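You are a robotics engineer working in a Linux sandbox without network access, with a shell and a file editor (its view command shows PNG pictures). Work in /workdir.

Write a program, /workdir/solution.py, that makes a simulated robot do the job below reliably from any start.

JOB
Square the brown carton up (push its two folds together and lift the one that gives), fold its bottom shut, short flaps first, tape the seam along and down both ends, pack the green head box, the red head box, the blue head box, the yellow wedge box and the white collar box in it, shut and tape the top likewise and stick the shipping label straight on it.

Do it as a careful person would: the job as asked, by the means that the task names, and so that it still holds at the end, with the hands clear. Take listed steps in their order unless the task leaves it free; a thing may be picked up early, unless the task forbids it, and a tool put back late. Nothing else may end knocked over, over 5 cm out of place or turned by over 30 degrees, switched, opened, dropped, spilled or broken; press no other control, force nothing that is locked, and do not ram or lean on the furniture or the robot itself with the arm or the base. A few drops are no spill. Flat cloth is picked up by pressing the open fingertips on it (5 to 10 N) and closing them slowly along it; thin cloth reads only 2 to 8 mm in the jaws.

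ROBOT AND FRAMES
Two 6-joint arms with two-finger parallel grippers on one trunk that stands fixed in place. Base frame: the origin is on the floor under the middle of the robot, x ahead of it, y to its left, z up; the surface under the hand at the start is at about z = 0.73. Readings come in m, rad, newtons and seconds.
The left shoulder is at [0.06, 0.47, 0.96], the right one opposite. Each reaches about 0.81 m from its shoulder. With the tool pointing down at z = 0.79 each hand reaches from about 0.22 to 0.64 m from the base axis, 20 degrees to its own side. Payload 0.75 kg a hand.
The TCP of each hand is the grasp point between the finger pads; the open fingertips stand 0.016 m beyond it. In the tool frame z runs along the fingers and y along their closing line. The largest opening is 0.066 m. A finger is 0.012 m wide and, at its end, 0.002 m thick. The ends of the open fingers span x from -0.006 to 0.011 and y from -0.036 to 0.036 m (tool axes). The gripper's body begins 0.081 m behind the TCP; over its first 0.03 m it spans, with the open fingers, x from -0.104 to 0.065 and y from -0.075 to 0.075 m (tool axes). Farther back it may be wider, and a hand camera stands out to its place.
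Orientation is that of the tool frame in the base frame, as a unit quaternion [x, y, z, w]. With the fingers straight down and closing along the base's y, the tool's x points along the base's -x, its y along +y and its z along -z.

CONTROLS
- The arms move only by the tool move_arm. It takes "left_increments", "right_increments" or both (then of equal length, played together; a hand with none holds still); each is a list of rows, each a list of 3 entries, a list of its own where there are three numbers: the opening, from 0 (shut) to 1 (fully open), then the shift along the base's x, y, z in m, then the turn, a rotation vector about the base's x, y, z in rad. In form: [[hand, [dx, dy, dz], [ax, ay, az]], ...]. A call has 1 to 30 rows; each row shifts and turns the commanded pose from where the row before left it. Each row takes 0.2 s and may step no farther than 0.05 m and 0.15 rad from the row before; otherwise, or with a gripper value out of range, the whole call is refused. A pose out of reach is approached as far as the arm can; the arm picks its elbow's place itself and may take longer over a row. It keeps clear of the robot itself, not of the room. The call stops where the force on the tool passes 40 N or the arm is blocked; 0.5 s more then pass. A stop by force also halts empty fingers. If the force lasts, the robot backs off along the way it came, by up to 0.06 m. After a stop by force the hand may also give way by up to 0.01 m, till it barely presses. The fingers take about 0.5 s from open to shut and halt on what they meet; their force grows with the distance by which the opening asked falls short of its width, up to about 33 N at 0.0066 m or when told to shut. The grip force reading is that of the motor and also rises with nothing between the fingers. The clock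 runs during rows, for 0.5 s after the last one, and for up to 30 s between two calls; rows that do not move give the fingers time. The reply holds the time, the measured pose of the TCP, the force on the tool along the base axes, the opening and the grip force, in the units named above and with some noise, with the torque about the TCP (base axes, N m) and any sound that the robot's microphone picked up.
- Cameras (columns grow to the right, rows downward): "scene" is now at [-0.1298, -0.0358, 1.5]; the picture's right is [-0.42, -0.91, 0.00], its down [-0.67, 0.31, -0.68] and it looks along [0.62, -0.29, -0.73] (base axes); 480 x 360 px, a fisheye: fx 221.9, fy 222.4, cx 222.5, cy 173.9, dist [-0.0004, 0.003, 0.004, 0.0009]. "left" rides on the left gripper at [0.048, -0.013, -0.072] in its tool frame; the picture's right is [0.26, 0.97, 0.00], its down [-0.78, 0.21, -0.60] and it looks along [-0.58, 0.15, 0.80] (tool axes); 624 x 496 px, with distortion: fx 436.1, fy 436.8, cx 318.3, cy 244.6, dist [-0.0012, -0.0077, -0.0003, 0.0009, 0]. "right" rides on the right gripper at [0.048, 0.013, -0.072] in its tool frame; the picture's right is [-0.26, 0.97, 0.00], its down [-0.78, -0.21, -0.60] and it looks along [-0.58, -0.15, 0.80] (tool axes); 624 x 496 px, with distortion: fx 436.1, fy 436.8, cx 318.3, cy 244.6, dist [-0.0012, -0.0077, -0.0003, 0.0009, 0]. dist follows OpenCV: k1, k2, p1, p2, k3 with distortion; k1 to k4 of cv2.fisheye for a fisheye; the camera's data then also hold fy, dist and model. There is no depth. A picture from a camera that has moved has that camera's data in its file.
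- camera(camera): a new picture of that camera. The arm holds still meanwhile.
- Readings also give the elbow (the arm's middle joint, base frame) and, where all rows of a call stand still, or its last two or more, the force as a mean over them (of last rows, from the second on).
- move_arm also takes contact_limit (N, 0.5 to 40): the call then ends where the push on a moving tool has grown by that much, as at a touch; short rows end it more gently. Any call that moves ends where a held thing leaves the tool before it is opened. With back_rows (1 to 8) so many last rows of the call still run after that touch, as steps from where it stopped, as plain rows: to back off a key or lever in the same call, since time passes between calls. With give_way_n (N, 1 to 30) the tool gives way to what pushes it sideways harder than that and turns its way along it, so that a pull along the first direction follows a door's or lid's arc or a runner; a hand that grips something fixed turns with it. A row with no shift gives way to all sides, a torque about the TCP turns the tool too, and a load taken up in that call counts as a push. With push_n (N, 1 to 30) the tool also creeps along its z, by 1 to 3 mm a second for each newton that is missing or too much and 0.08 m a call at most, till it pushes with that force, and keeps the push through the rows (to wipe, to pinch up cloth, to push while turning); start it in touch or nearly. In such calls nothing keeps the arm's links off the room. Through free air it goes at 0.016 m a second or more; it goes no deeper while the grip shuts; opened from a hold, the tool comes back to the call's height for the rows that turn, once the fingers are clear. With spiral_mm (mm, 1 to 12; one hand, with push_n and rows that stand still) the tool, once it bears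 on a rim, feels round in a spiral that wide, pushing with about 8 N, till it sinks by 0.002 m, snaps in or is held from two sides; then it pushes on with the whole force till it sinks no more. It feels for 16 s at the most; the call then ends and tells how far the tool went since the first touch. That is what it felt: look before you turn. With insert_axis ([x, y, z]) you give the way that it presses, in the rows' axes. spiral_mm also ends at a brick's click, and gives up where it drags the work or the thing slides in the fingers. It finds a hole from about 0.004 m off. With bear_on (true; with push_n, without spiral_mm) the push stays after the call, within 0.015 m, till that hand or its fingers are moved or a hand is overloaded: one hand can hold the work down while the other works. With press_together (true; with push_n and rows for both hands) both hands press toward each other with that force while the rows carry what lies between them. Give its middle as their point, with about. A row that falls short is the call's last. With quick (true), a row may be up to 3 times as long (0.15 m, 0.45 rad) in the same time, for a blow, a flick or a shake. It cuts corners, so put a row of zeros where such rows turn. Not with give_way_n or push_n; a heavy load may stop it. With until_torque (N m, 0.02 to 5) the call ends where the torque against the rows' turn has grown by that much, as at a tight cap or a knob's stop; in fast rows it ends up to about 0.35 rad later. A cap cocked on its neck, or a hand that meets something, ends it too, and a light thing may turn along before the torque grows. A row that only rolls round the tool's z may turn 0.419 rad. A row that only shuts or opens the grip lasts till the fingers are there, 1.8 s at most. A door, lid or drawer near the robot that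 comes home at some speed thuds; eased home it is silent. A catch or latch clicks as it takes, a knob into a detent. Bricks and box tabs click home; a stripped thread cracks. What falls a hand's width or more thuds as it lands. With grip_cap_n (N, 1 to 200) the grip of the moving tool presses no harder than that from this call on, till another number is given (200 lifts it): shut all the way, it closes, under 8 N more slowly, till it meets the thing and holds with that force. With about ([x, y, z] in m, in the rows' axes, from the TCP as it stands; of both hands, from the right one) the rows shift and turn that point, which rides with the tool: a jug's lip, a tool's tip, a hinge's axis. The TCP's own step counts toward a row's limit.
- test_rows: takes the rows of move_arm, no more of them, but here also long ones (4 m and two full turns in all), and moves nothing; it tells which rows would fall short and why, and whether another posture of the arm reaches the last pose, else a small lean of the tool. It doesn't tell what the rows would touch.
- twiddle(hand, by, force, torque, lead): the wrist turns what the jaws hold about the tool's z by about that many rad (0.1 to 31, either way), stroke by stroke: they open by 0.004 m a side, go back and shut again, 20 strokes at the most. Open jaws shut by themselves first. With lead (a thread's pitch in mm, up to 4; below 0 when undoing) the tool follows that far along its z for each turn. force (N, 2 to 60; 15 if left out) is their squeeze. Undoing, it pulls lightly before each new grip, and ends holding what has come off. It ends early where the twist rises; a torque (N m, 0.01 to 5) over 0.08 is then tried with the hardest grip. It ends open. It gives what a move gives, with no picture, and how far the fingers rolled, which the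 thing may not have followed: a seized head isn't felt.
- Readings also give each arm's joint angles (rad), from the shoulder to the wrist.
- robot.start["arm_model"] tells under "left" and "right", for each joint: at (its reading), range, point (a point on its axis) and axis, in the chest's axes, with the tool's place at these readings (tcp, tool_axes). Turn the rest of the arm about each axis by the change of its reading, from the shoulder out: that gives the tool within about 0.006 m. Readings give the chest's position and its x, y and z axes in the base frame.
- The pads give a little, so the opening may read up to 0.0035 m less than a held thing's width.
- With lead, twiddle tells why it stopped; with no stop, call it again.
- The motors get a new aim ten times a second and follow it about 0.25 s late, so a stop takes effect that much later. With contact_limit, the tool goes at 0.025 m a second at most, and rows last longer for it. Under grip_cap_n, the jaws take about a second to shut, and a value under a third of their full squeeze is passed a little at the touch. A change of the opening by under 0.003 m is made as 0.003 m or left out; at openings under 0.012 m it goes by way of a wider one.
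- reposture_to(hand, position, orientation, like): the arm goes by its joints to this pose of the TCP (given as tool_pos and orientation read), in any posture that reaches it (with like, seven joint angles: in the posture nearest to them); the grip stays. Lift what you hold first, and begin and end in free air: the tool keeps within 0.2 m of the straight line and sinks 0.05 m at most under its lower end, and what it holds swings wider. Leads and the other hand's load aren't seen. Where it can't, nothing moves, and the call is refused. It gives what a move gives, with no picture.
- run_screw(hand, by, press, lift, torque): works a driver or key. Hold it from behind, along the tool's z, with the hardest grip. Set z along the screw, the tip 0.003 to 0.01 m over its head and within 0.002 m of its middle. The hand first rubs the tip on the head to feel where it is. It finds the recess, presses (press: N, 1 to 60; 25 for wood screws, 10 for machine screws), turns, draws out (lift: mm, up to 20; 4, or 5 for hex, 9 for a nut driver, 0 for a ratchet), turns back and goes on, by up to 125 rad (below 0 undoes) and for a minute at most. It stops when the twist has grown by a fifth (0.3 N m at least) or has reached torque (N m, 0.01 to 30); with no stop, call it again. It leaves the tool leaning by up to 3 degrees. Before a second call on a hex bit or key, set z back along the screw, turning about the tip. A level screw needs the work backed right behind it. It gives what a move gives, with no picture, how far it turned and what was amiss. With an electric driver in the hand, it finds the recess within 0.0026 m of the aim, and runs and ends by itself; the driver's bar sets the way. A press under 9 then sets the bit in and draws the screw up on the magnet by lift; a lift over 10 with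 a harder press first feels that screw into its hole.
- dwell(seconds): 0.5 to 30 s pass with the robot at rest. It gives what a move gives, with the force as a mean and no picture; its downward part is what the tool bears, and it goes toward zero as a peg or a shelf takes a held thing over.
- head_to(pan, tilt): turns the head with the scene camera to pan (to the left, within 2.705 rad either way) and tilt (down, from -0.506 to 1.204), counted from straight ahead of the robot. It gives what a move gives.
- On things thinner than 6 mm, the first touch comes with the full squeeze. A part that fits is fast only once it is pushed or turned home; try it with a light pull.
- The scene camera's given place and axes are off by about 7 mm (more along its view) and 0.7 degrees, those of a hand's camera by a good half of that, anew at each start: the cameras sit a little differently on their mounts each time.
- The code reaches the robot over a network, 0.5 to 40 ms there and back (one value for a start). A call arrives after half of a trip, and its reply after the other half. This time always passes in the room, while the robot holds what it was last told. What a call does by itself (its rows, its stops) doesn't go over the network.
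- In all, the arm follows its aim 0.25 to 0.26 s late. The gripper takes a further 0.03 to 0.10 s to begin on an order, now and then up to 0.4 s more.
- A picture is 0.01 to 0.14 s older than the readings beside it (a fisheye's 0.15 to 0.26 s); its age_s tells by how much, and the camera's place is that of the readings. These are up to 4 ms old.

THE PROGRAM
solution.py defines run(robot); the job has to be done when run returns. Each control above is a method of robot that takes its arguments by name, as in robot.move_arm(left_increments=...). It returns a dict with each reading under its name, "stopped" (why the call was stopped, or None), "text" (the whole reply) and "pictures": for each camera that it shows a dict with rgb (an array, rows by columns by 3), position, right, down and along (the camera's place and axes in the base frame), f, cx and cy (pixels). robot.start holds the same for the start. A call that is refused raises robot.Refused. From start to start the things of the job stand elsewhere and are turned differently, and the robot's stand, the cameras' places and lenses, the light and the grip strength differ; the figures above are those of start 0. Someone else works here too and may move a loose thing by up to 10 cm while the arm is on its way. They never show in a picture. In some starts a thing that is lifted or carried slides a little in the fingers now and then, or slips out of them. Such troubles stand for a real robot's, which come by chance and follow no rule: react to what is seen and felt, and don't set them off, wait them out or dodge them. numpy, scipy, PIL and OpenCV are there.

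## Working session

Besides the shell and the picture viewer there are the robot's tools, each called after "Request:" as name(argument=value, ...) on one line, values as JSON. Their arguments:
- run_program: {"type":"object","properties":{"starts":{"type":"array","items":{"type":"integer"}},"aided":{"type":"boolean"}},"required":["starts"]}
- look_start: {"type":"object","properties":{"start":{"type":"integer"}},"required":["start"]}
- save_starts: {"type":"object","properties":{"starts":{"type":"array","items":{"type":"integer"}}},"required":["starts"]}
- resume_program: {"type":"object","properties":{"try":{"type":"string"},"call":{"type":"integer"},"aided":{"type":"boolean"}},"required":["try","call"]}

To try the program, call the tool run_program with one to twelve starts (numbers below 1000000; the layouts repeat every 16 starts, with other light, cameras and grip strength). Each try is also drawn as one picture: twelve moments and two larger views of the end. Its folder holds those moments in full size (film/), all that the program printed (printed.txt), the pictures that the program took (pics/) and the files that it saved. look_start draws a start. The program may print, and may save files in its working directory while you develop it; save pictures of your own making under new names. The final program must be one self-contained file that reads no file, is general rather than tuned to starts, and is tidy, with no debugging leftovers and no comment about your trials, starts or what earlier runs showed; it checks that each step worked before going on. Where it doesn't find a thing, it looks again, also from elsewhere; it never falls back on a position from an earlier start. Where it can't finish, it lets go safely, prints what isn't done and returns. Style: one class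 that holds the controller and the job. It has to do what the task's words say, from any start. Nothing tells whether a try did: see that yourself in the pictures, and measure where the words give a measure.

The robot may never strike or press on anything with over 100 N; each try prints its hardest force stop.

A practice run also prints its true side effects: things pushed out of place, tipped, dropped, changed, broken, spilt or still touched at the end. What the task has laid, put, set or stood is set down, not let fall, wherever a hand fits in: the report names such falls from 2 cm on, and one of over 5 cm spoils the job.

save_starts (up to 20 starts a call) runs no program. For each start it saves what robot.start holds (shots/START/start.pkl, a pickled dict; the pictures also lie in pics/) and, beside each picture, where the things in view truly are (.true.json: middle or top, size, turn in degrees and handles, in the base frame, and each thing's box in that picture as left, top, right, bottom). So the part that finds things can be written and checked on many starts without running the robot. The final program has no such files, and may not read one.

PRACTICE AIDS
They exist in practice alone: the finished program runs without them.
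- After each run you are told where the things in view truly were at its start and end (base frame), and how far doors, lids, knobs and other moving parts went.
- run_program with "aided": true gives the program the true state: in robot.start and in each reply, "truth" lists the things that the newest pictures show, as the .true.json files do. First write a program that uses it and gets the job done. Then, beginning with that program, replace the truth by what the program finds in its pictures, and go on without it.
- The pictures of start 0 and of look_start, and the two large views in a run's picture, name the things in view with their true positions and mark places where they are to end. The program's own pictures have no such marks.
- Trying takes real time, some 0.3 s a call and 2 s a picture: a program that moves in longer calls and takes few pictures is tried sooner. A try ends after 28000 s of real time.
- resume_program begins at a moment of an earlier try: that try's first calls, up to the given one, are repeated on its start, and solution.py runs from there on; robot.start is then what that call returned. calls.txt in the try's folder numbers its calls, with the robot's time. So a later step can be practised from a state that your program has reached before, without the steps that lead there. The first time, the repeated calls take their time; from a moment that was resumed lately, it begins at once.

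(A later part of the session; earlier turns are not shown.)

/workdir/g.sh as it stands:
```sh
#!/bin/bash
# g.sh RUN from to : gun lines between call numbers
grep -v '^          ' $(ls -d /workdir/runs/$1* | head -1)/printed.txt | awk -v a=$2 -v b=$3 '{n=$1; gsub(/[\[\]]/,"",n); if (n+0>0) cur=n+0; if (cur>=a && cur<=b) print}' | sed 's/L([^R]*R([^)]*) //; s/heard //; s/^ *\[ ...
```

View /workdir/runs/095_start16/film.png

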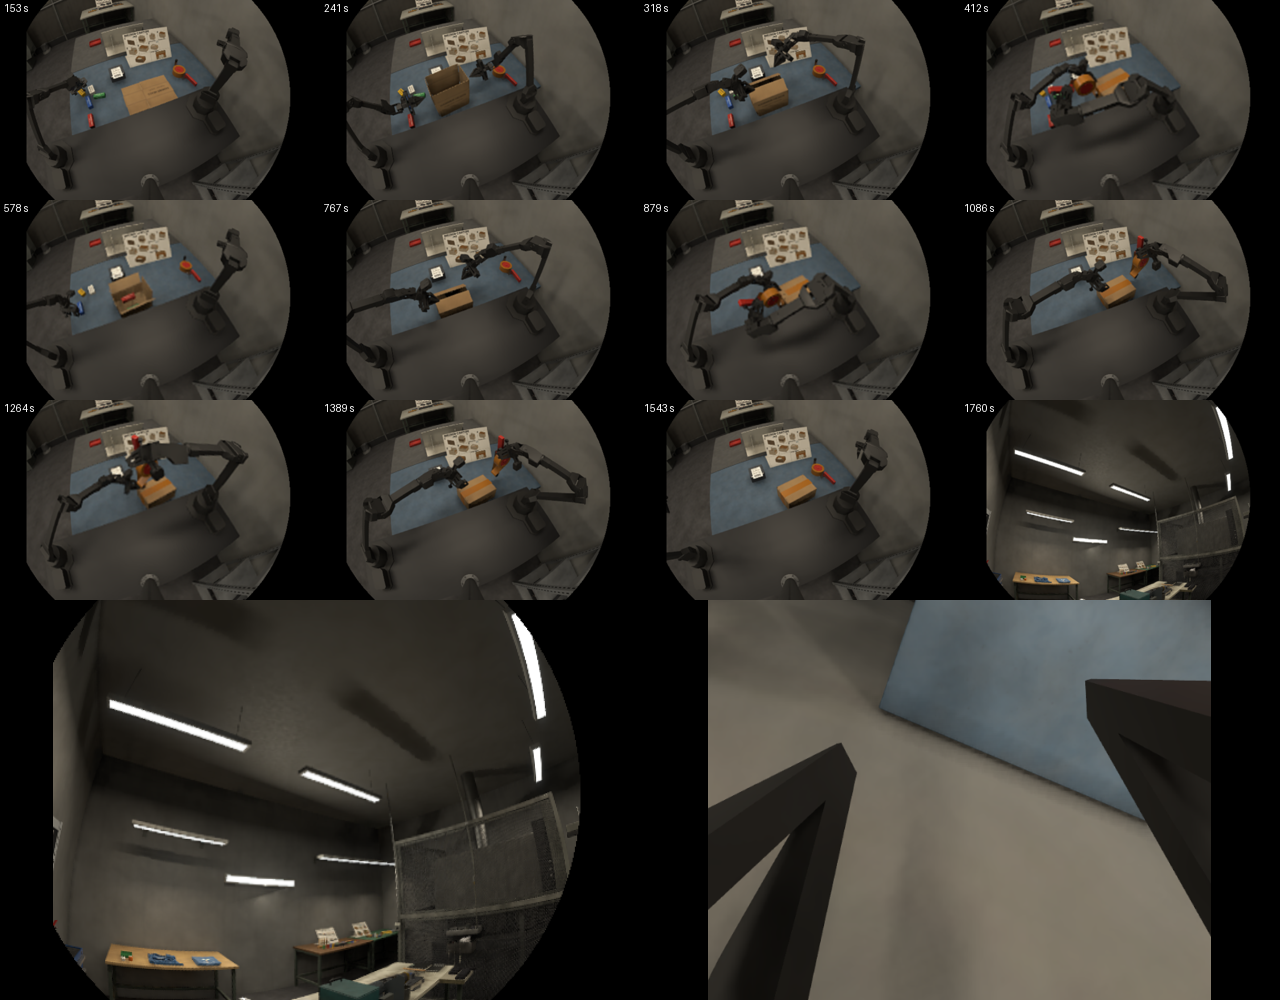

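```bash
cd /workdir; cat src/50_see.py; sed -n 1,263p src/30_vis.py
```

```text
    # Seeing.

    def look(self, camera):
        picture = self.robot.camera(camera=camera)['pictures'][camera]
        zoom = 2 if camera == 'scene' else 1
        view = {'camera': camera, 'model': picture['model'], 'dist': picture['dist'],
                'rgb': cv2.resize(picture['rgb'].astype(np.float32), None, fx=zoom, fy=zoom),
                'focal': np.array([picture['f'], picture['fy']]) * zoom,
                'middle': (np.array([picture['cx'], picture['cy']]) + .5) * zoom - .5,
                'read': pose(picture['position'], np.column_stack([picture[k] for k in ('right', 'down', 'along')]))}
        if camera != 'scene':
            q = self.joints(camera)
            view['read'] = inverse(forward(camera, q)) @ view['read']
            view['joints'] = q + self.error(camera, q) - self.offsets[camera]
        view['pose'] = camera_pose(view, self.offsets.get(camera), self.mounts[camera])
        if camera in self.mats:
            self.classify(view)
        return view

    def classify(self, view):
        """Adds the colours to a view, and the pixels in which the robot itself may be in the way."""
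        camera = view['camera']
        view['colours'] = colour_maps(view, self.mats[camera])
        blind = np.zeros(view['rgb'].shape[:2], np.uint8)
        for hand in HANDS:
            points, radii = arm_balls(hand, self.joints(hand) + self.offsets[hand], hand_balls(self.width(hand)))
            depths = (points - view['pose'][:3, 3]) @ view['pose'][:3, 2]
            for pixel, depth, radius in zip(project(view, view['pose'], points), depths, radii):
                if hand != camera and depth > .05 and np.abs(pixel).max() < 3000:
                    cv2.circle(blind, pixel.astype(int).tolist(), int(view['focal'][0] * (radius + .015) / depth), 1, -1)
        dark, plain = (np.uint8(view['colours'][name] > .5) for name in ('dark', 'plain'))
        if camera == 'scene':
            blind |= cv2.dilate(paint(view, contours(view, view['pose'], [PLINTH], .1)), disc(6))
            blind &= cv2.dilate(cv2.morphologyEx(dark | plain, cv2.MORPH_OPEN, disc(2)), disc(3))
        else:
            blind = cv2.dilate(cv2.morphologyEx(dark, cv2.MORPH_OPEN, disc(6)), disc(2))
        view['blind'] = blind.astype(np.float32)

    def peer(self, hand, point, distance=.25):
        """Takes a hand's camera to where it looks at a point as steeply as it can; returns that view."""
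        toward = bearing(point - SHOULDER[hand])
        poses = [eye_at(hand, point, distance, aim(toward + turn, tilt)) for tilt in (-5, 10, 25) for turn in (0, 30, -30)]
        self.grip[hand] = 1.
        self.go(hand, max(poses, key=lambda frame: min(self.ease(hand, [frame], self.obstacles(), JAW), .15)))
        return self.look(hand)

    def carton_pose(self, place, corner):
        """The carton's middle; its x runs along the long walls to the left."""
        if self.lying:
            return lying_pose(place, corner)
        return flat(place, TABLE + HEIGHT / 2 + (FLAP if self.lower[0] < 45 else .002))

    def rim(self):
        return shifted(self.carton_pose(self.places['carton'], self.corner), UP * HEIGHT / 2)

    def layers(self, name, place):
        """How a thing looks that lies at a place."""
        if name == 'carton':
            parts = carton_parts(self.corner, self.upper, self.lower)
            return [('brown', placed(self.carton_pose(place, self.corner), parts))]
        if name == 'gun':
            return gun_layers(flat(place, TABLE + GUN_HEIGHT))
        return feeder_layers(place) if name == 'label' else box_layers(name, place)

    def outline(self, name, place):
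        frame = flat(place)
        parts = [part for _, parts in self.layers(name, place) for part in placed(inverse(frame), parts)]
        return bounds(frame, parts + [GUN_HEAD] * (name == 'gun'))

    def obstacles(self, *ignored):
        return FURNITURE + [self.outline(name, place) for name, place in self.places.items() if name not in ignored]

    def hide_lookalikes(self, view, name):
        if name == 'white' and 'label' in self.places:
            hide(view, self.layers('label', self.places['label'])[1][1])

    def spot(self, view, name):
        """Seeks a thing all over the table in one view; returns its place or None."""
        colour, height, inner, outer, middle, headings = SIGNS[name]
        self.hide_lookalikes(view, name)

        def model(place):
            return self.layers(name, place)

        found = []
        for blob in blobs(view, colour, TABLE + height, inner, outer, 5):
            trials = [np.r_[blob - rz(h)[:2, :2] @ middle, h] for h in headings]
            place = search([view], model, max(trials, key=lambda p: match(view, model(p))), (inner / 2, inner / 2, 15), 3)
            place = fit([view], model, place, (.01, .01, 10))[0]
            found.append((match(view, model(place)), place))
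        score, place = max(found, key=lambda item: item[0], default=(0, None))
        return place if score > .5 else None

    def refind(self, view, name, within=.15):
        """Corrects a thing's place by one view; tells whether the thing was seen."""
        def model(place):
            return self.layers(name, place)

        self.hide_lookalikes(view, name)
        place = search([view], model, self.places[name], (.012, .012, 9), 3)
        place = fit([view], model, place, (.01, .01, 10))[0]
        score = match(view, model(place))
        other = self.spot(view, name) if score < .9 else None
        if other is not None and np.hypot(*(other - place)[:2]) < within and match(view, model(other)) > score + .03:
            place, score = other, match(view, model(other))
        if score > .55:
            self.places[name] = place
        return score > .55

    def seek(self, name):
        """Looks for a thing with the head, then with each hand, till it is found."""
        for hand, point in [(None, None), ('scene', None), *LOOKOUTS]:
            if hand == 'scene':
                self.park()
            elif hand:
                self.grip[hand] = 1.
                self.go(hand, eye_at(hand, [*point, TABLE], .4, aim(0)))
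            view = self.look(hand or 'scene')
            if name in self.places:
                if self.refind(view, name, within=1):
                    return
            elif (place := self.spot(view, name)) is not None:
                self.places[name] = place
                return
        raise RuntimeError(f'the {TITLES[name]} is not to be seen')

    def see_carton(self, doubt=.015, corner=2., flaps=0.):
        """Measures the carton's place, corner and upper long flaps, given how far each may be from what is expected."""
        def model(x):
            return [('brown', placed(self.carton_pose(x[:3], x[3]), carton_parts(x[3], x[4:], self.lower)))]

        view = self.look('scene')
        if self.packed:
            hide(view, placed(self.carton_pose(self.places['carton'], self.corner), [CONTENTS]))
        spread = np.r_[doubt, doubt, min(doubt * 400, 25), corner, flaps, 0, flaps, 0]
        x = search([view], model, np.r_[self.places['carton'], self.corner, self.upper], spread, 3)
        x = fit([view], model, x, spread + 1e-3)[0]
        self.places['carton'], self.corner, self.upper = x[:3], x[3], x[4:]
        return match(view, model(x))

    def check_carton(self, failure):
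        """Measures the carton where it should be, and if it is not there, all round."""
        if self.see_carton() < .8:
            self.park()
            require(any(self.see_carton(doubt, corner=6) > .75 for doubt in (.06, .015, .14, .015)), failure)

    def calibrate(self, views):
        """Fits the joints' offsets, the cameras' mounts and the things' places to the views, all at once."""
        names = [name for name in ('carton', *BOXES) if name in self.places]
        cameras = [*HANDS, 'scene']
        mount = [.004] * 3 + [.007] * 3
        spread = np.r_[np.tile(np.radians([1, 1, 1, 3, 2, 3]), 2), mount, mount, [.007] * 3 + [.012] * 3,
                       np.tile([.0008] * 3 + [.003] * 3, len(views)), np.tile([.03, .03, 15], len(names))]
        start = np.r_[np.zeros(30 + 6 * len(views)), np.concatenate([self.places[name] for name in names])]

        def places(x):
            return dict(zip(names, x[-3 * len(names):].reshape(-1, 3)))

        def model(x):
            return [layer for name, place in places(x).items() for layer in self.layers(name, place)]

        def poses(x):
            rows = x[:30 + 6 * len(views)].reshape(-1, 6)
            return [nudged(camera_pose(view, rows[cameras.index(view['camera'])], rows[2 + cameras.index(view['camera'])]),
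                           own * (view['camera'] != 'scene')) for view, own in zip(views, rows[5:])]

        x, _, counts = fit(views, model, start, spread, (70, 50, 30, 18, 10, 6, 4, 3), poses)
        self.offsets = dict(zip(HANDS, x[:12].reshape(2, 6)))
        self.mounts = dict(zip(cameras, x[12:30].reshape(3, 6)))
        self.places.update(places(x))
        for view, camera in zip(views, poses(x)):
            view['pose'] = camera
        for hand in HANDS:
            self.goal[hand] = self.tool(hand)
        return counts


# Vision. A view is a picture with its camera's data; a layer is a colour's name with the parts that have it.

def project(view, camera, points):
    c, d = apply(inverse(camera), points), view['dist']
    if view['model'] == 'fisheye':
        r = np.hypot(c[:, 0], c[:, 1]) + 1e-12
        t = np.arctan2(r, c[:, 2])
        xy = c[:, :2] * (t * (1 + d[0] * t ** 2 + d[1] * t ** 4 + d[2] * t ** 6 + d[3] * t ** 8) / r)[:, None]
    else:
        u, v = (c[:, :2] / np.maximum(c[:, 2:], 1e-3)).T
        r2 = np.minimum(u * u + v * v, 2.)
        k = 1 + d[0] * r2 + d[1] * r2 ** 2 + d[4] * r2 ** 3
        bend = np.clip([2 * d[2] * u * v + d[3] * (r2 + 2 * u * u), d[2] * (r2 + 2 * v * v) + 2 * d[3] * u * v], -.1, .1)
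        xy = np.column_stack([u * k, v * k]) + bend.T
    return xy * view['focal'] + view['middle']


def sample(image, pixels):
    return map_coordinates(image, [pixels[..., 1], pixels[..., 0]], order=1)


def disc(radius):
    return cv2.getStructuringElement(cv2.MORPH_ELLIPSE, (2 * radius + 1,) * 2)


def chroma(view):
    """Logarithms of red over blue, of green over both, and of the brightness."""
    r, g, b = np.log(cv2.GaussianBlur(view['rgb'], (0, 0), .8) + 4).transpose(2, 0, 1)
    return np.array([r - b, g - (r + b) / 2, np.maximum(np.maximum(r, g), b)])


def table_grid(step, height):
    x, y = np.mgrid[.15:.72:step, -.8:.45:step]
    return np.dstack([x, y, np.full(x.shape, height)])


def mat_colour(views):
    """The chroma of the mat, which is the bluest large patch on the table."""
    found = []
    for view in views:
        pixels = project(view, view['pose'], table_grid(.005, TABLE)[10:-20, 25:-25].reshape(-1, 3))
        found.append(np.column_stack([sample(channel, pixels) for channel in chroma(view)]))
    found = np.vstack(found)
    found = found[found[:, 2] > np.percentile(found[found[:, 2] > 0, 2], 75) - .8]
    mat = np.percentile(found, 15, axis=0)
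    for _ in range(5):
        mat = np.median(found[np.abs(found[:, 0] - mat[0]) < .08], axis=0)
    return mat


def colour_maps(view, mat):
    """For each colour, how surely each pixel has it."""
    warm, green, bright = chroma(view) - mat[:, None, None].astype(np.float32)
    yellowish = green - np.maximum(.16, .28 * warm - .15)
    reddish = -green - .1 * warm - .03
    neutral = ((warm - .15) / .15, (.55 - warm) / .15, (.15 - np.abs(green)) / .1)
    tests = {'brown': ((warm - .58) / .3, -reddish / .1, -yellowish / .1),
             'tape': ((warm - 1.1) / .2, -reddish / .1, -yellowish / .1),
             'yellow': ((warm - .8) / .4, yellowish / .1),
             'red': ((warm - .65) / .4, reddish / .15),
             'green': ((green - .25) / .25, (.65 - warm) / .2),
             'blue': ((-.2 - warm) / .2,),
             'plain': ((warm - .1) / .15, *neutral[1:]),
             'white': (*neutral, (bright + .45) / .3),
             'paper': (*neutral, (bright - .2) / .3),
             'grey': ((warm - .1) / .15, *neutral[1:], (np.abs(bright + .1) - .3) / .2),
             'dark': ((warm + .1) / .1, (1. - warm) / .2, (.2 - np.abs(green)) / .1, (-.65 - bright) / .2)}
    maps = {name: np.clip(.5 + np.minimum.reduce(terms), 0, 1) for name, terms in tests.items()}
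    for name in (*BOXES, 'paper'):  # closes the gaps that the lettering leaves
        maps[name] = cv2.morphologyEx(maps[name], cv2.MORPH_CLOSE, disc(4))
    return maps


def contours(view, camera, parts, step):
    """Each part's outline as a polygon whose points lie at a share of the way between two numbered corners."""
    found, first = [], 0
    for part in parts:
        local = apply(inverse(camera), part)
        if local[:, 2].min() > .02:
            ring = cv2.convexHull((local[:, :2] / local[:, 2:]).astype(np.float32), returnPoints=False).ravel()
            after = np.roll(ring, -1)
            counts = np.maximum(1, np.linalg.norm(part[ring] - part[after], axis=1) / step).astype(int)
            a, b, n = np.repeat(ring, counts), np.repeat(after, counts), np.repeat(counts, counts)
            share = (np.arange(len(n)) - np.repeat(np.cumsum(counts) - counts, counts)) / n
            polygon = project(view, camera, part[a] + share[:, None] * (part[b] - part[a]))
            found.append((polygon, a + first, b + first, share + .5 / n))
        first += len(part)
    return found


def paint(view, outlines):
    mask = np.zeros(view['rgb'].shape[:2], np.uint8)
    for polygon, *_ in outlines:
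        cv2.fillConvexPoly(mask, np.round(np.clip(polygon, -9000, 9000) * 16).astype(np.int32), 1, shift=4)
    return mask


def hide(view, parts):
    """Has the pixels that show these parts ignored."""
    view['blind'] = np.maximum(view['blind'], paint(view, contours(view, view['pose'], parts, .06)))


def cover(view, layers):
    """How many pixels of the layers have their colour, how many can be seen, and how many of it lie just outside."""
    inside = seen = outside = 0.
    for colour, parts in layers:
        mask = paint(view, contours(view, view['pose'], parts, .06))
        x, y, w, h = cv2.boundingRect(mask)
        window = np.s_[max(y - 8, 0):y + h + 8, max(x - 8, 0):x + w + 8]
        mask, clear = mask[window], 1 - view['blind'][window]
        found = view['colours'][colour][window] * clear
        inside += (found * mask).sum()
        seen += (clear * mask).sum()
        outside += (found * (cv2.dilate(mask, disc(6)) - mask)).sum()
    return inside, seen, outside


def match(view, layers):
    """The layers' agreement with the view, from 0 to 1."""
    inside, seen, outside = cover(view, layers)
    return inside / (seen + outside + 30)


def search(views, model, start, spans, rounds=4):
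    """Scans one parameter after the other for the layers that cover most of their colour and least else."""
    def score(x):
        return sum(2.3 * inside - seen for inside, seen, _ in (cover(view, model(x)) for view in views))

    x = np.array(start, float)
    for scale in .55 ** np.arange(rounds):
        for step in np.diag(spans)[np.nonzero(spans)]:
            x = max((x + step * scale * k / 3 for k in (0, 1, -1, 2, -2, 3, -3)), key=score)
    return x


def find_edges(view, camera, layers, reach):
    """Where the layers' outlines are seen: two corners, the share between them, the pixel and the normal."""
    found, first = [(np.zeros(0, int), np.zeros(0, int), np.zeros(0), np.zeros((0, 2)), np.zeros((0, 2)))], 0
    along = np.arange(-reach - 4., reach + 5.)
    for colour, parts in layers:
        outlines = contours(view, camera, parts, .006)
        first, base = first + sum(map(len, parts)), first
        if not outlines:
            continue
        mask = paint(view, outlines).astype(np.float32)
        pixel, a, b, share = (np.concatenate(column) for column in zip(*outlines))
        run = np.vstack([np.roll(polygon, -1, 0) - polygon for polygon, *_ in outlines])
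        pixel, normal = pixel + run / 2, run[:, ::-1] * [1, -1] / (np.linalg.norm(run, axis=1)[:, None] + 1e-9)
        keep = np.nonzero((sample(mask, pixel - 3 * normal) > .9) & (sample(mask, pixel + 3 * normal) < .1))[0]
        line = pixel[keep, None] + normal[keep, None] * along[:, None]
        level, clear = sample(view['colours'][colour], line), sample(1 - view['blind'], line) > .9
        windows = [np.lib.stride_tricks.sliding_window_view(v, 9, axis=1) for v in (level, clear)]
        drop = windows[0] @ np.array([1, 1, 1, 1, 0, -1, -1, -1, -1]) / 4 * windows[1].all(2)
        best = (drop * (1 - .3 * np.abs(along[4:-4]) / reach)).argmax(1)
        sure = drop[np.arange(len(keep)), best] > .45
        keep, best = keep[sure], best[sure]
        line = pixel[keep, None] + normal[keep, None] * (along[best + 4, None] + np.arange(-3, 4))[..., None]
        rgb = np.dstack([sample(view['rgb'][..., c], line) for c in range(3)])
        contrast = rgb[:, :1] - rgb[:, -1:]
        filled = np.clip(((rgb - rgb[:, -1:]) * contrast).sum(2) / ((contrast ** 2).sum(2) + 1), 0, 1).sum(1)
        found.append((a[keep] + base, b[keep] + base, share[keep],
                      line[:, 3] + normal[keep] * (filled - 3.5)[:, None], normal[keep]))
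    return [np.concatenate(column) for column in zip(*found)]


def fit(views, model, start, spread, reaches=(12, 7, 4, 3), cameras=None):
    """Fits the outlines of model(x) to the edges in the views; cameras(x) gives their poses if these are sought too.

    Returns the parameters, their uncertainty and the number of edge points that agree in each view.
    """
    def poses(x):
        return cameras(x) if cameras else [view['pose'] for view in views]

    def misses(x):
        corners = np.vstack([part for _, parts in model(x) for part in parts])
        return [((project(view, camera, corners[a] + share[:, None] * (corners[b] - corners[a])) - pixel) * normal).sum(1)
                for view, camera, (a, b, share, pixel, normal) in zip(views, poses(x), edges)]

    x, spread = np.array(start, float), np.array(spread, float)
    for reach in reaches:
        edges = [find_edges(view, camera, model(x), reach) for view, camera in zip(views, poses(x))]
        miss = np.concatenate(misses(x))
        slope = np.column_stack([(np.concatenate(misses(x + step * 1e-3)) - miss) * 1e3 for step in np.diag(spread)])
        scale, step = max(reach / 3, 1.), np.zeros(len(x))
        for _ in range(6):
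            weight = 1 / (1 + ((miss + slope @ step) / scale) ** 2) ** 2 / (2 * scale) ** 2
            certainty = slope.T @ (slope * weight[:, None]) + np.eye(len(x))
            step = -np.linalg.solve(certainty, slope.T @ (weight * miss) + (x - start) / spread)
        x += step * spread
    return x, np.sqrt(np.diag(np.linalg.inv(certainty))) * spread, [int((np.abs(m) < 1.5).sum()) for m in misses(x)]


def blobs(view, colour, height, inner, outer, count):
    """Places on the table where a disc is most of that colour and a ring round it least."""
    grid = table_grid(.004, height)
    pixels = project(view, view['pose'], grid.reshape(-1, 3))
    top = sample(view['colours'][colour] * (1 - view['blind']), pixels).reshape(grid.shape[:2])
    radius = np.hypot(*np.mgrid[-outer - .016:outer + .018:.004, -outer - .016:outer + .018:.004])
    core, ring = radius < inner, np.abs(radius - outer - .008) < .008
    score = cv2.filter2D(top, -1, core / core.sum() - ring / ring.sum())
    for _ in range(count):
        best = np.unravel_index(score.argmax(), score.shape)
        if score[best] < .2:
            return
        yield grid[best][:2]
        score[np.linalg.norm(grid - grid[best], axis=2) < outer] = 0


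def camera_pose(view, offsets, mount):
    frame = view['read']
    if 'joints' in view:
        frame = forward(view['camera'], view['joints'] + offsets) @ frame
    return nudged(frame, mount)


def require(condition, failure):
    if not condition:
        raise RuntimeError(failure)


PLINTH = slab((.27, 1.3, .1), (.04, 0, .78))
BODY = [region((-1, -.6, 0), (.175, .6, .83)), region((-1, -.2, 0), (-.03, .2, 1.7))]
BODY_ROOM = .012  # the robot refuses to be sent closer to its own body
FURNITURE = [*BODY, bounds(pose((.63, -.42, TABLE), ry(17)), [slab((.2, .58, .28), (.1, 0, .14))])]  # with the leaflet
GUN_HEAD = slab((.07, .07, .058), (.213, -.015, GUN_HEIGHT))
# By what a thing is first told: a colour, its height, the radii of a disc within it and of one round it, the
# disc's middle in the thing's axes, and the headings to try.
SIGNS = {'carton': ('brown', .008, .11, .22, (-.075, 0), range(45, 136, 9)),
         'gun': ('red', .055, .03, .042, ROLL[:2], range(-180, 180, 10)),
         'label': ('paper', FEEDER[2], .03, .07, (0, 0), range(-80, 81, 10)),
         **{name: (name, .016, .02, .06, (0, 0), range(0, 180, 12)) for name in BOXES}}
TITLES = {'carton': 'carton', 'gun': 'tape gun', 'label': 'label', **{name: name + ' box' for name in BOXES}}

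# Where the work is done.
HEAD = {'pan': -.4, 'tilt': 1.}
PARKED = {'left': pose((.3, .55, 1.05), aim(0)), 'right': pose((.22, -.7, 1.05), aim(-50))}
SURVEY = {'right': ((.37, -.2), [(-30, 15, 60), (60, 45, -150), (90, 45, 120), (-60, 45, -150), (-180, 30, 90)]),
          'left': ((.38, .03), [(-180, 15, -60), (-120, 45, -120), (30, 45, 150), (-30, 30, -90), (-90, 45, 150)])}
LOOKOUTS = [('left', (.45, .25)), ('left', (.45, 0)), ('right', (.5, -.25)), ('right', (.5, -.55))]
WORK_AREA = [region((.1, -.46, 0), (x, y, 1)) for x, y in ((.335, .19), (.385, .15), (.43, .115), (.475, .04))]
SQUARING, FOLDING = np.array([[.335, -.145, 92], [.33, -.075, 98]])
TAPING, PACKING = np.array([[.302, -.242, 103], [.297, -.075, 92]])
OPEN_CARTON = bounds(flat(PACKING), [slab((LENGTH, .28, .16), UP * .08)])
GUN_GRIP, GUN_SWING = pose((.054, 0, -.003), aim(0, 10)), 28
GUN_HELD = inverse(pose((.049, 0, -.005), aim(0, 37.5)))  # swung in the fingers till it rests on the hand's camera
GUN_BALLS = np.array([[x, 0, 0, .016] for x in (-.055, -.03, 0, .03, .06)]
                     + [[*(ROLL + rz(a) @ (.03, 0, z)), .027] for a in range(0, 360, 60) for z in (-.008, .008)]
                     + [[.2, -.02, z, .022] for z in (-.015, .015)] + [[*ROLLER[:2], z, .014] for z in (-.018, 0, .018)])
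GUN_REST = np.array([.33, -.65, 0])
PACKING_TILT = 20
GRIP_HEIGHTS = {'green': .022, 'red': .022, 'blue': .031, 'yellow': .022, 'white': .022}
# Where each box goes: how far to the left and from the seam, how it leans as it is let down, and how high it lies.
LANES = {'green': (.018, .052, 20, 0), 'red': (.018, -.0505, -20, 0), 'blue': (.018, 0, 0, 0),
         'yellow': (.025, .047, 17, .028), 'white': (.025, -.044, -15, .031)}
HAND_LANE = .01  # how far to the left the fingers go down
CONTENTS = slab((.14, .135, .07), (.018, 0, -.008))
PEELING = ((.045, .002), (0, -.002), (.002, .01), (.009, .025), (.021, .045), (.04, .065), (.05, .095))
LAYING = ((-.024, .1, 18), (-.022, .06, 18), (-.009, .035, 20), (-.001, .012, 24), (.06, .012, 25))
# The flat carton's corner as it opens, and the force on its folds.
PUSHES = ((2, 8), (2, 16), (2, 22), (2.5, 26), (3.5, 26), (6, 26), (10, 22), (15, 18), (22, 15), (32, 12), (45, 10),
          (50, 9), (65, 8), (85, 7))
```

```bash
cd /workdir; sed -n 430,456p runs/095_start16/calls.txt | cut -c1-100; grep -E '^(54[0-9]|64[0-9]|75[0-9]|85[0-9]) see' runs/095_start16/printed.txt | cut -c1-170; python3 tmp/pic.py 3 1.0 095_start16:439,452,453; cat tmp/pic.py
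```

```text
430 781.8 s move_arm
431 782.8 s move_arm
432 782.8 s camera
433 789.9 s move_arm
434 790.8 s move_arm
435 797.6 s move_arm
436 798.5 s move_arm
437 800.3 s move_arm
438 801.3 s move_arm
439 801.4 s camera
440 808.5 s move_arm
441 808.5 s camera
442 810.8 s move_arm
443 811.5 s move_arm
444 813.0 s move_arm
445 813.7 s move_arm
446 816.7 s move_arm
447 819.4 s move_arm
448 820.9 s move_arm
449 821.8 s move_arm
450 828.6 s move_arm
451 834.5 s move_arm
452 834.5 s camera
453 834.7 s camera
454 835.6 s move_arm
455 836.7 s move_arm
456 839.0 s move_arm
541 see 0.89 true(419 -309 780 h31 c89 t0) b[? ? ? ?] err(-115 51 0 h69) est c91 [90 90 90 90]
644 see 0.88 true(420 -313 780 h31 c89 t0) b[? ? ? ?] err(-115 51 0 h69) est c91 [90 90 90 90]
752 see 0.89 true(306 -263 780 h100 c89 t0) t[? ? ? ?] err(-0 -1 0 h1) est c91 [90 90 90 90]
856 see 0.88 true(306 -265 780 h100 c89 t0) t[? ? ? ?] err(0 -0 0 h0) est c90 [90 90 90 90]
"""pic.py cols scale run:n ... : montage of pictures by the harness's call numbers"""
import sys; sys.path.insert(0,'/workdir/dev')
from h import *
cols,sc=int(sys.argv[1]),float(sys.argv[2]); o=[]; C={}
for a in sys.argv[3:]:
    run,ns=a.split(':'); L=C.get(run) or C.setdefault(run,{c[0]:c for c in load(run)})
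    for n in ns.split(','):
        for cam,p in L[int(n)][3].get('pictures',{}).items():
            im=p['rgb'][...,::-1]
            im=im[::-1,::-1] if cam!='scene' else im[60:300,70:390]
            im=cv2.resize(im,(int(624*sc),int(480*sc)),interpolation=cv2.INTER_AREA if cam!='scene' else cv2.INTER_CUBIC); im=np.clip(im*min(2.2,max(1,235/np.percentile(im,99))),0,255).astype(np.uint8)
            cv2.putText(im,f'{run[4:]}:{n}',(3,14),0,.5,(0,255,255)); o.append(im)
o+=[o[0]*0]*(-len(o)%cols); cv2.imwrite('/workdir/tmp/a.png',np.vstack([np.hstack(o[i:i+cols]) for i in range(0,len(o),cols)]))
```

View /workdir/tmp/a.png

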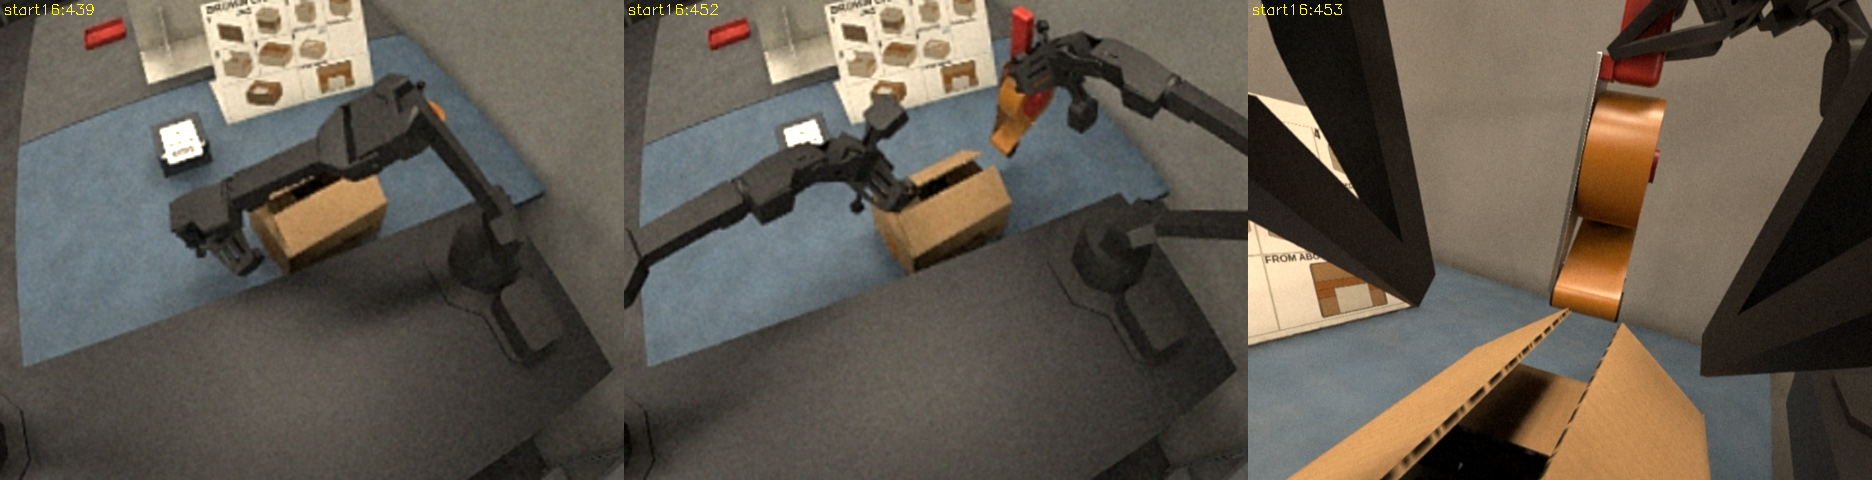

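```bash
cd /workdir; cat tmp/flapsee.py | head -50; sed -n 1,80p dev/harness.py; grep -n "def carton_parts" -A32 src/10_geom.py
```

```text
import sys; sys.path.insert(0,'/workdir/dev')
from h import *
import re,os
class Replay:
    class Refused(Exception): pass
    def __init__(s,L,n): s.L={c[0]:c for c in L}; s.n=n; s.start=next(c[3] for c in L[::-1] if c[0]<=n and 'left_tool_pos' in c[3]); s.truth=s.L[n][3]['truth']
    def camera(s,camera): return s.L[s.n][3]
    def T(s): return {t['name']:t for t in s.truth}
def at(run,state,n):
    R=Replay(load(run),n); J=CartonPacker(R); reply=J.reply; J.__dict__.update(pickle.load(open(f'/workdir/runs/{run}/state_{state}.pkl','rb'))); J.reply=reply; return R,J
if __name__=='__main__':
  for d in sorted(glob.glob('/workdir/runs/091*')):
    run=os.path.basename(d); txt=open(d+'/printed.txt').read()
    for step in (4,12):
        m=re.search(rf'== step {step} .* @(\d+)',txt)
        if not m: continue
        n=int(m[1]); R,J=at(run,n,n); t=time.time(); s=J.see_carton(doubt=.02,flaps=(30,0,30,0)); print(run[9:],step,f'{s:.2f}',tcarton(R,J),round(time.time()-t,1))
import pickle, os, time, glob, json, numpy as np
np.set_printoptions(precision=4,suppress=True,linewidth=160)
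class Rec:
    """wraps the robot: logs every call with the job's state, for study and for resuming"""
    def __init__(s,robot,n0=0):
        s.r=robot; s.start=robot.start; s.Refused=robot.Refused; s.n=n0; s.job=None; s.truth=robot.start.get('truth'); s.f=open('log.pkl','wb'); s.t0=time.time()
    def __getattr__(s,name):
        fn=getattr(s.r,name)
        def call(**kw):
            r=fn(**kw); s.n+=1
            if 'truth' in r: s.truth=r['truth']
            pickle.dump((s.n,name,kw,r),s.f); s.f.flush()
            if r.get('stopped'): print(f'   [{s.n}] stopped:',r['stopped'])
            for l in r['text'].split('\n'):
                if ('sound' in l or 'short' in l or 'heard' in l or 'note' in l) and name!='test_rows': print(f'   [{s.n}]',l.replace('out of reach, approached as far as the arm can','SHORT').replace('(1 is at the shoulder)','')[:160])
            return r
        return call
    def mark(s,job,name=''):
        d={k:v for k,v in job.__dict__.items() if k not in('robot',)}
        pickle.dump(d,open(f'state_{s.n}.pkl','wb')); print(f'== mark {name} call {s.n} t={job.now.get("time_s")} real={time.time()-s.t0:.0f}')
    def T(s): return {t['name']:t for t in s.truth or []}
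    def carton(s):
        T=s.T(); o=[]
        if 'brown carton' in T:
            t=T['brown carton']; o.append('fw('+' '.join(f'{x*1000:.0f}' for x in t['centre'])+f") y{t['yaw']:.0f} t{t['tilt']}")
        elif 'brown carton inside' in T: t=T['brown carton inside']; o.append(f"in{t['top']} yaw{t['yaw']}")
        for n,t in sorted(T.items()):
            if n.startswith('brown carton') and 'now' in t and abs(t['now'])>=1.5 and 'right wall' not in n and 'back wall' not in n: o.append(''.join(w[0] for w in n.split()[2:4])+f":{t['now']:.0f}")
        return ' '.join(o)
def restore(job,run,n):
    p=glob.glob(f'/workdir/runs/{run}*/state_{n}.pkl')[0]
    job.__dict__.update(pickle.load(open(p,'rb'))); job.robot.n=n
def load(run):
    p=sorted(glob.glob(f'/workdir/runs/{run}*/log.pkl'),key=len)[0]; f=open(p,'rb'); o=[]
    while True:
        try: o.append(pickle.load(f))
        except EOFError: return o
def cal0(J):
    J.off['right']=np.radians([.5,-.4,.3,-1.7,-.2,-3.8]); J.off['left']=np.radians([0,-.1,.2,-.1,-.2,-.2])
    J.mount['right']=np.r_[.0005,.0027,.005,np.radians([-.49,.1,-.1])]; J.mount['left']=np.r_[.0023,-.001,-.0063,np.radians([-.66,-.07,-.17])]
    for h in J.goal: J.goal[h]=J.tool(h)
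def reporter(R,J,hands=('left','right')):
    def rep(tag=''):
        f=lambda v,k=1000:' '.join(f'{x*k:.0f}' for x in v)
        print(R.n,tag,*[f"{h[0].upper()}({f(J.tool(h)[:3,3])}) e({f(-J.miss(h)[:3])}) F({f(J.force(h),1)}) w{J.width(h)*1000:.0f}" for h in hands],'|',R.carton())
    return rep
def tip(p,R,off=(.0035,0,.017)): 
    import base; return base.pose(np.asarray(p,float)-R@np.array(off),R)
def others(R,skip=('carton','box','label','feeder','leaflet','sheet')):
    for t in R.truth or []:
        if 'tape' in t['name'] or not any(k in t['name'] for k in skip): print('    ',{k:v for k,v in t.items() if k not in('box','foot_top_z')})
def gunpose(R,J):
    t=R.T().get('red tape gun')
    if not t: return 'gun unseen'
    import base; Ti=base.inv(J.tool('right')); H=base.apply(Ti,t['handles'][0]); C=base.apply(Ti,t['centre']); d=C-H
    return f"gun tilt {t['tilt']} H({H[0]*1000:.0f} {H[1]*1000:.0f} {H[2]*1000:.0f}) droop {np.degrees(np.arcsin(d[2]/.0934)):.0f} twist {np.degrees(np.arctan2(d[1],d[0]))+10.3:.0f}"
def true_carton(R):
    """carton frame (x to the left wall, y to the back, z to the top), shear and flap angles from whatever parts the truth lists"""
    import base,vis; T=R.T(); names={'f':'front','r':'right','b':'back','l':'left'}
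    sh=None
    for n,k in (('left',0),('right',0),('back',1)):
        t=T.get(f'brown carton {n} wall')
        if t: sh=180-t['now'] if k else t['now']
    fl={}
    for w in 'frbl':
        for e,en in (('b','bottom'),('t','top')):
            t=T.get(f'brown carton {names[w]} {en} flap')
            if t: fl[w+e]=t['now']
    A,B=[],[]
    for n,S,h in vis.carton(sh or 90,fl):
        key='brown carton' if n=='f' else f'brown carton {names[n[0]]} '+('wall' if len(n)==1 else ('bottom flap' if n[1]=='b' else 'top flap'))
        if key in T: A.append(S[:3,3]); B.append(T[key]['centre'])
    A=np.array(A); B=np.array(B); U,_,V=np.linalg.svd((B-B.mean(0)).T@(A-A.mean(0))); Rm=U@np.diag([1,1,np.linalg.det(U@V)])@V
    return base.pose(B.mean(0)-Rm@A.mean(0),Rm),sh,fl
def cstate(R):
    try: C,sh,fl=true_carton(R)
    except Exception as e: return 'carton?'
    f=lambda v,k:' '.join(f'{x*k:.0f}' for x in v)
    return f"C({f(C[:3,3],1000)}) x({f(C[:3,0],100)}) z({f(C[:3,2],100)}) sh{sh} "+' '.join(f'{k}{v:.0f}' for k,v in fl.items() if abs(v)>1.5)
Rec.carton=cstate
133:def carton_parts(corner=90., upper=(0, 0, 0, 0), lower=(0, 0, 0, 0)):
134-    """Walls and flaps about the carton's middle, in the order -y, -x, +y, +x; a flap is shut at 90 degrees."""
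135-    long, short = X * LENGTH, np.array([-cos(corner), sin(corner), 0]) * WIDTH
136-    ring = np.array([long, 0 * long, short, short + long]) - (long + short) / 2
137-    parts = []
138-    for k in range(4):
139-        run = ring[(k + 1) % 4] - ring[k]
140-        size = np.linalg.norm(run)
141-        wall = pose(ring[k] + run / 2, rz(bearing(run))) @ pose(Y * BOARD / 2)
142-        half = HEIGHT / 2 - .004 * (k % 2)
143-        parts.append(apply(wall, slab((size, BOARD, 2 * half))))
144-        for end, angle in ((1, upper[k]), (-1, lower[k])):
145-            hinge = wall @ pose(UP * end * half, rx(end * angle))
146-            parts.append(apply(hinge, slab((size - .006, BOARD, FLAP), UP * end * FLAP / 2)))
147-    return parts
148-
149-
150-def lying_pose(place, corner):
151-    """The carton lying on a long wall, whose middle is at the place and whose left fold is toward its heading."""
152-    return flat(place, TABLE + BOARD) @ pose([-cos(corner) * WIDTH / 2, 0, sin(corner) * WIDTH / 2], rx(90))
153-
154-
155-def gun_layers(frame):
156-    handle = np.vstack([slab((.134, .022, .022), X * .002), slab((.134, .013, .031), X * .002)])
157-    span = apply(pose((.197, .005, 0), rz(-64.5)), slab((.098, .001, .048)))
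158-    return [('red', placed(frame, [handle, drum(ROLL, .0375, .025, .026)])),
159-            ('brown', placed(frame, [drum(ROLL, .053, -.0255, .0255), span, drum(ROLLER, .013, -.024, .024)]))]
160-
161-
162-def feeder_layers(place):
163-    """The place is that of the label; its heading leads from the loose end to the feeder."""
164-    label = slab((*LABEL, .0002), UP * FEEDER[2])
165-    body = slab(FEEDER, (.026, 0, FEEDER[2] / 2))
```

```bash
cd /workdir; ./g.sh 095 764 800 | cut -c1-150 | sed 's/ held.*a[-0-9]* [-0-9]* [-0-9]*)//' | head -24; python3 tmp/pic.py 3 .8 095_start16:766,767,856
```

```text
767 see gun roller(-158 -12 48) psi-9 ax(-1 100 -2) est-true(2 3 -4) in hand -8 1 -1 -0 -28 -0
771 (-.144 -.045, -8) 0 e(1 1 3) F(0 1 -2) w22 | roller(-143 -10 -39) psi-8 ax(-1 100 -2) est-true(0 2 -3)
773 (-.126 -.039, -6) 9 e(-3 6 -2) F(1 -7 -8) w23 | roller(-126 -4 -39) psi-9 ax(-6 100 -0) est-true(14 3 -1) rip
774 (-.126 -.022, -6) 9 e(-3 9 -2) F(1 -4 -8) w23 | roller(-125 -8 -22) psi-9 ax(-3 100 -2) est-true(17 6 -1) rip
775 (-.126 -.008, -6) 9 e(-5 11 -2) F(0 -4 -8) w24 | roller(-126 -7 -9) psi-10 ax(-6 100 -2) est-true(20 6 -0) rip
776 (-.127 .008, -5) 4 e(-2 6 -2) F(1 -1 -6) w22 | roller(-124 -15 6) psi-6 ax(1 100 -5) est-true(8 12 -0)
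777 (-.084 .026, 2) 0 e(-0 -1 2) F(-1 -1 -4) w22 | roller(-92 -15 26) psi-0 ax(-2 100 -5) est-true(7 10 1)
778 (-.084 .016, 2) 9 e(-0 -0 3) F(2 -1 12) w22 | roller(-89 -11 17) psi1 ax(-1 100 -3) est-true(5 4 2) rip
779 (-.01 .016, 6) 8 e(-0 -2 1) F(-2 -4 7) w22 | roller(-12 3 16) psi6 ax(-6 100 2) est-true(0 -6 1) rip, rip
783 (.108 .016, 0) 8 e(-0 -3 1) F(1 -3 6) w22 | roller(107 -5 16) psi1 ax(4 100 -0) est-true(-0 2 1) rip, rip, rip
784 (.136 -.006, -57) 0 e(11 -10 19) F(1 -15 8) w24 | roller(105 -7 37) psi-66 ax(7 100 -5) est-true(18 -4 -21)
785 (.135 -.006, -57) 0 e(11 -9 20) F(0 -4 9) w24 | roller(105 -7 37) psi-66 ax(7 100 -5) est-true(18 -4 -21)
788 (.127 -.006, -57) 8 e(-1 -2 -8) F(1 4 4) w24 | roller(101 31 18) psi-68 ax(10 98 16) est-true(20 -29 -28)
789 (.127 -.006, -57) 11 e(1 -7 -12) F(-0 6 2) w24 | roller(95 34 17) psi-69 ax(13 98 16) est-true(19 -31 -28)
790 (.135 -.006, -57) 0 e(-13 5 -15) F(-1 -6 -4) w22 | roller(152 39 -28) psi-53 ax(12 99 10) est-true(-7 -29 5)
791 (.135 -.017, -57) 0 e(-13 6 -15) F(-0 1 -2) w22 | roller(153 38 -39) psi-53 ax(12 99 10) est-true(-6 -30 3)
794 (.127 -.017, -57) 8 e(1 -3 -2) F(-1 12 -4) w23 | roller(133 32 -24) psi-53 ax(20 98 7) est-true(-11 -34 9)
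795 (.127 -.017, -57) 11 e(6 -7 -2) F(-1 8 -4) w24 | roller(133 34 -27) psi-51 ax(24 97 7) est-true(-17 -37 13)
796 (.135 -.017, -57) 0 e(1 1 -0) F(-0 -6 -4) w24 | roller(155 34 -30) psi-50 ax(22 97 9) est-true(-20 -36 13)
797 (.135 -.029, -57) 0 e(2 3 3) F(1 1 -2) w24 | roller(158 30 -40) psi-49 ax(22 97 7) est-true(-19 -35 13)
800 (.127 -.029, -57) 8 e(4 -8 -3) F(-0 9 -7) w24 | roller(133 36 -41) psi-51 ax(23 97 9) est-true(-17 -38 13)
```

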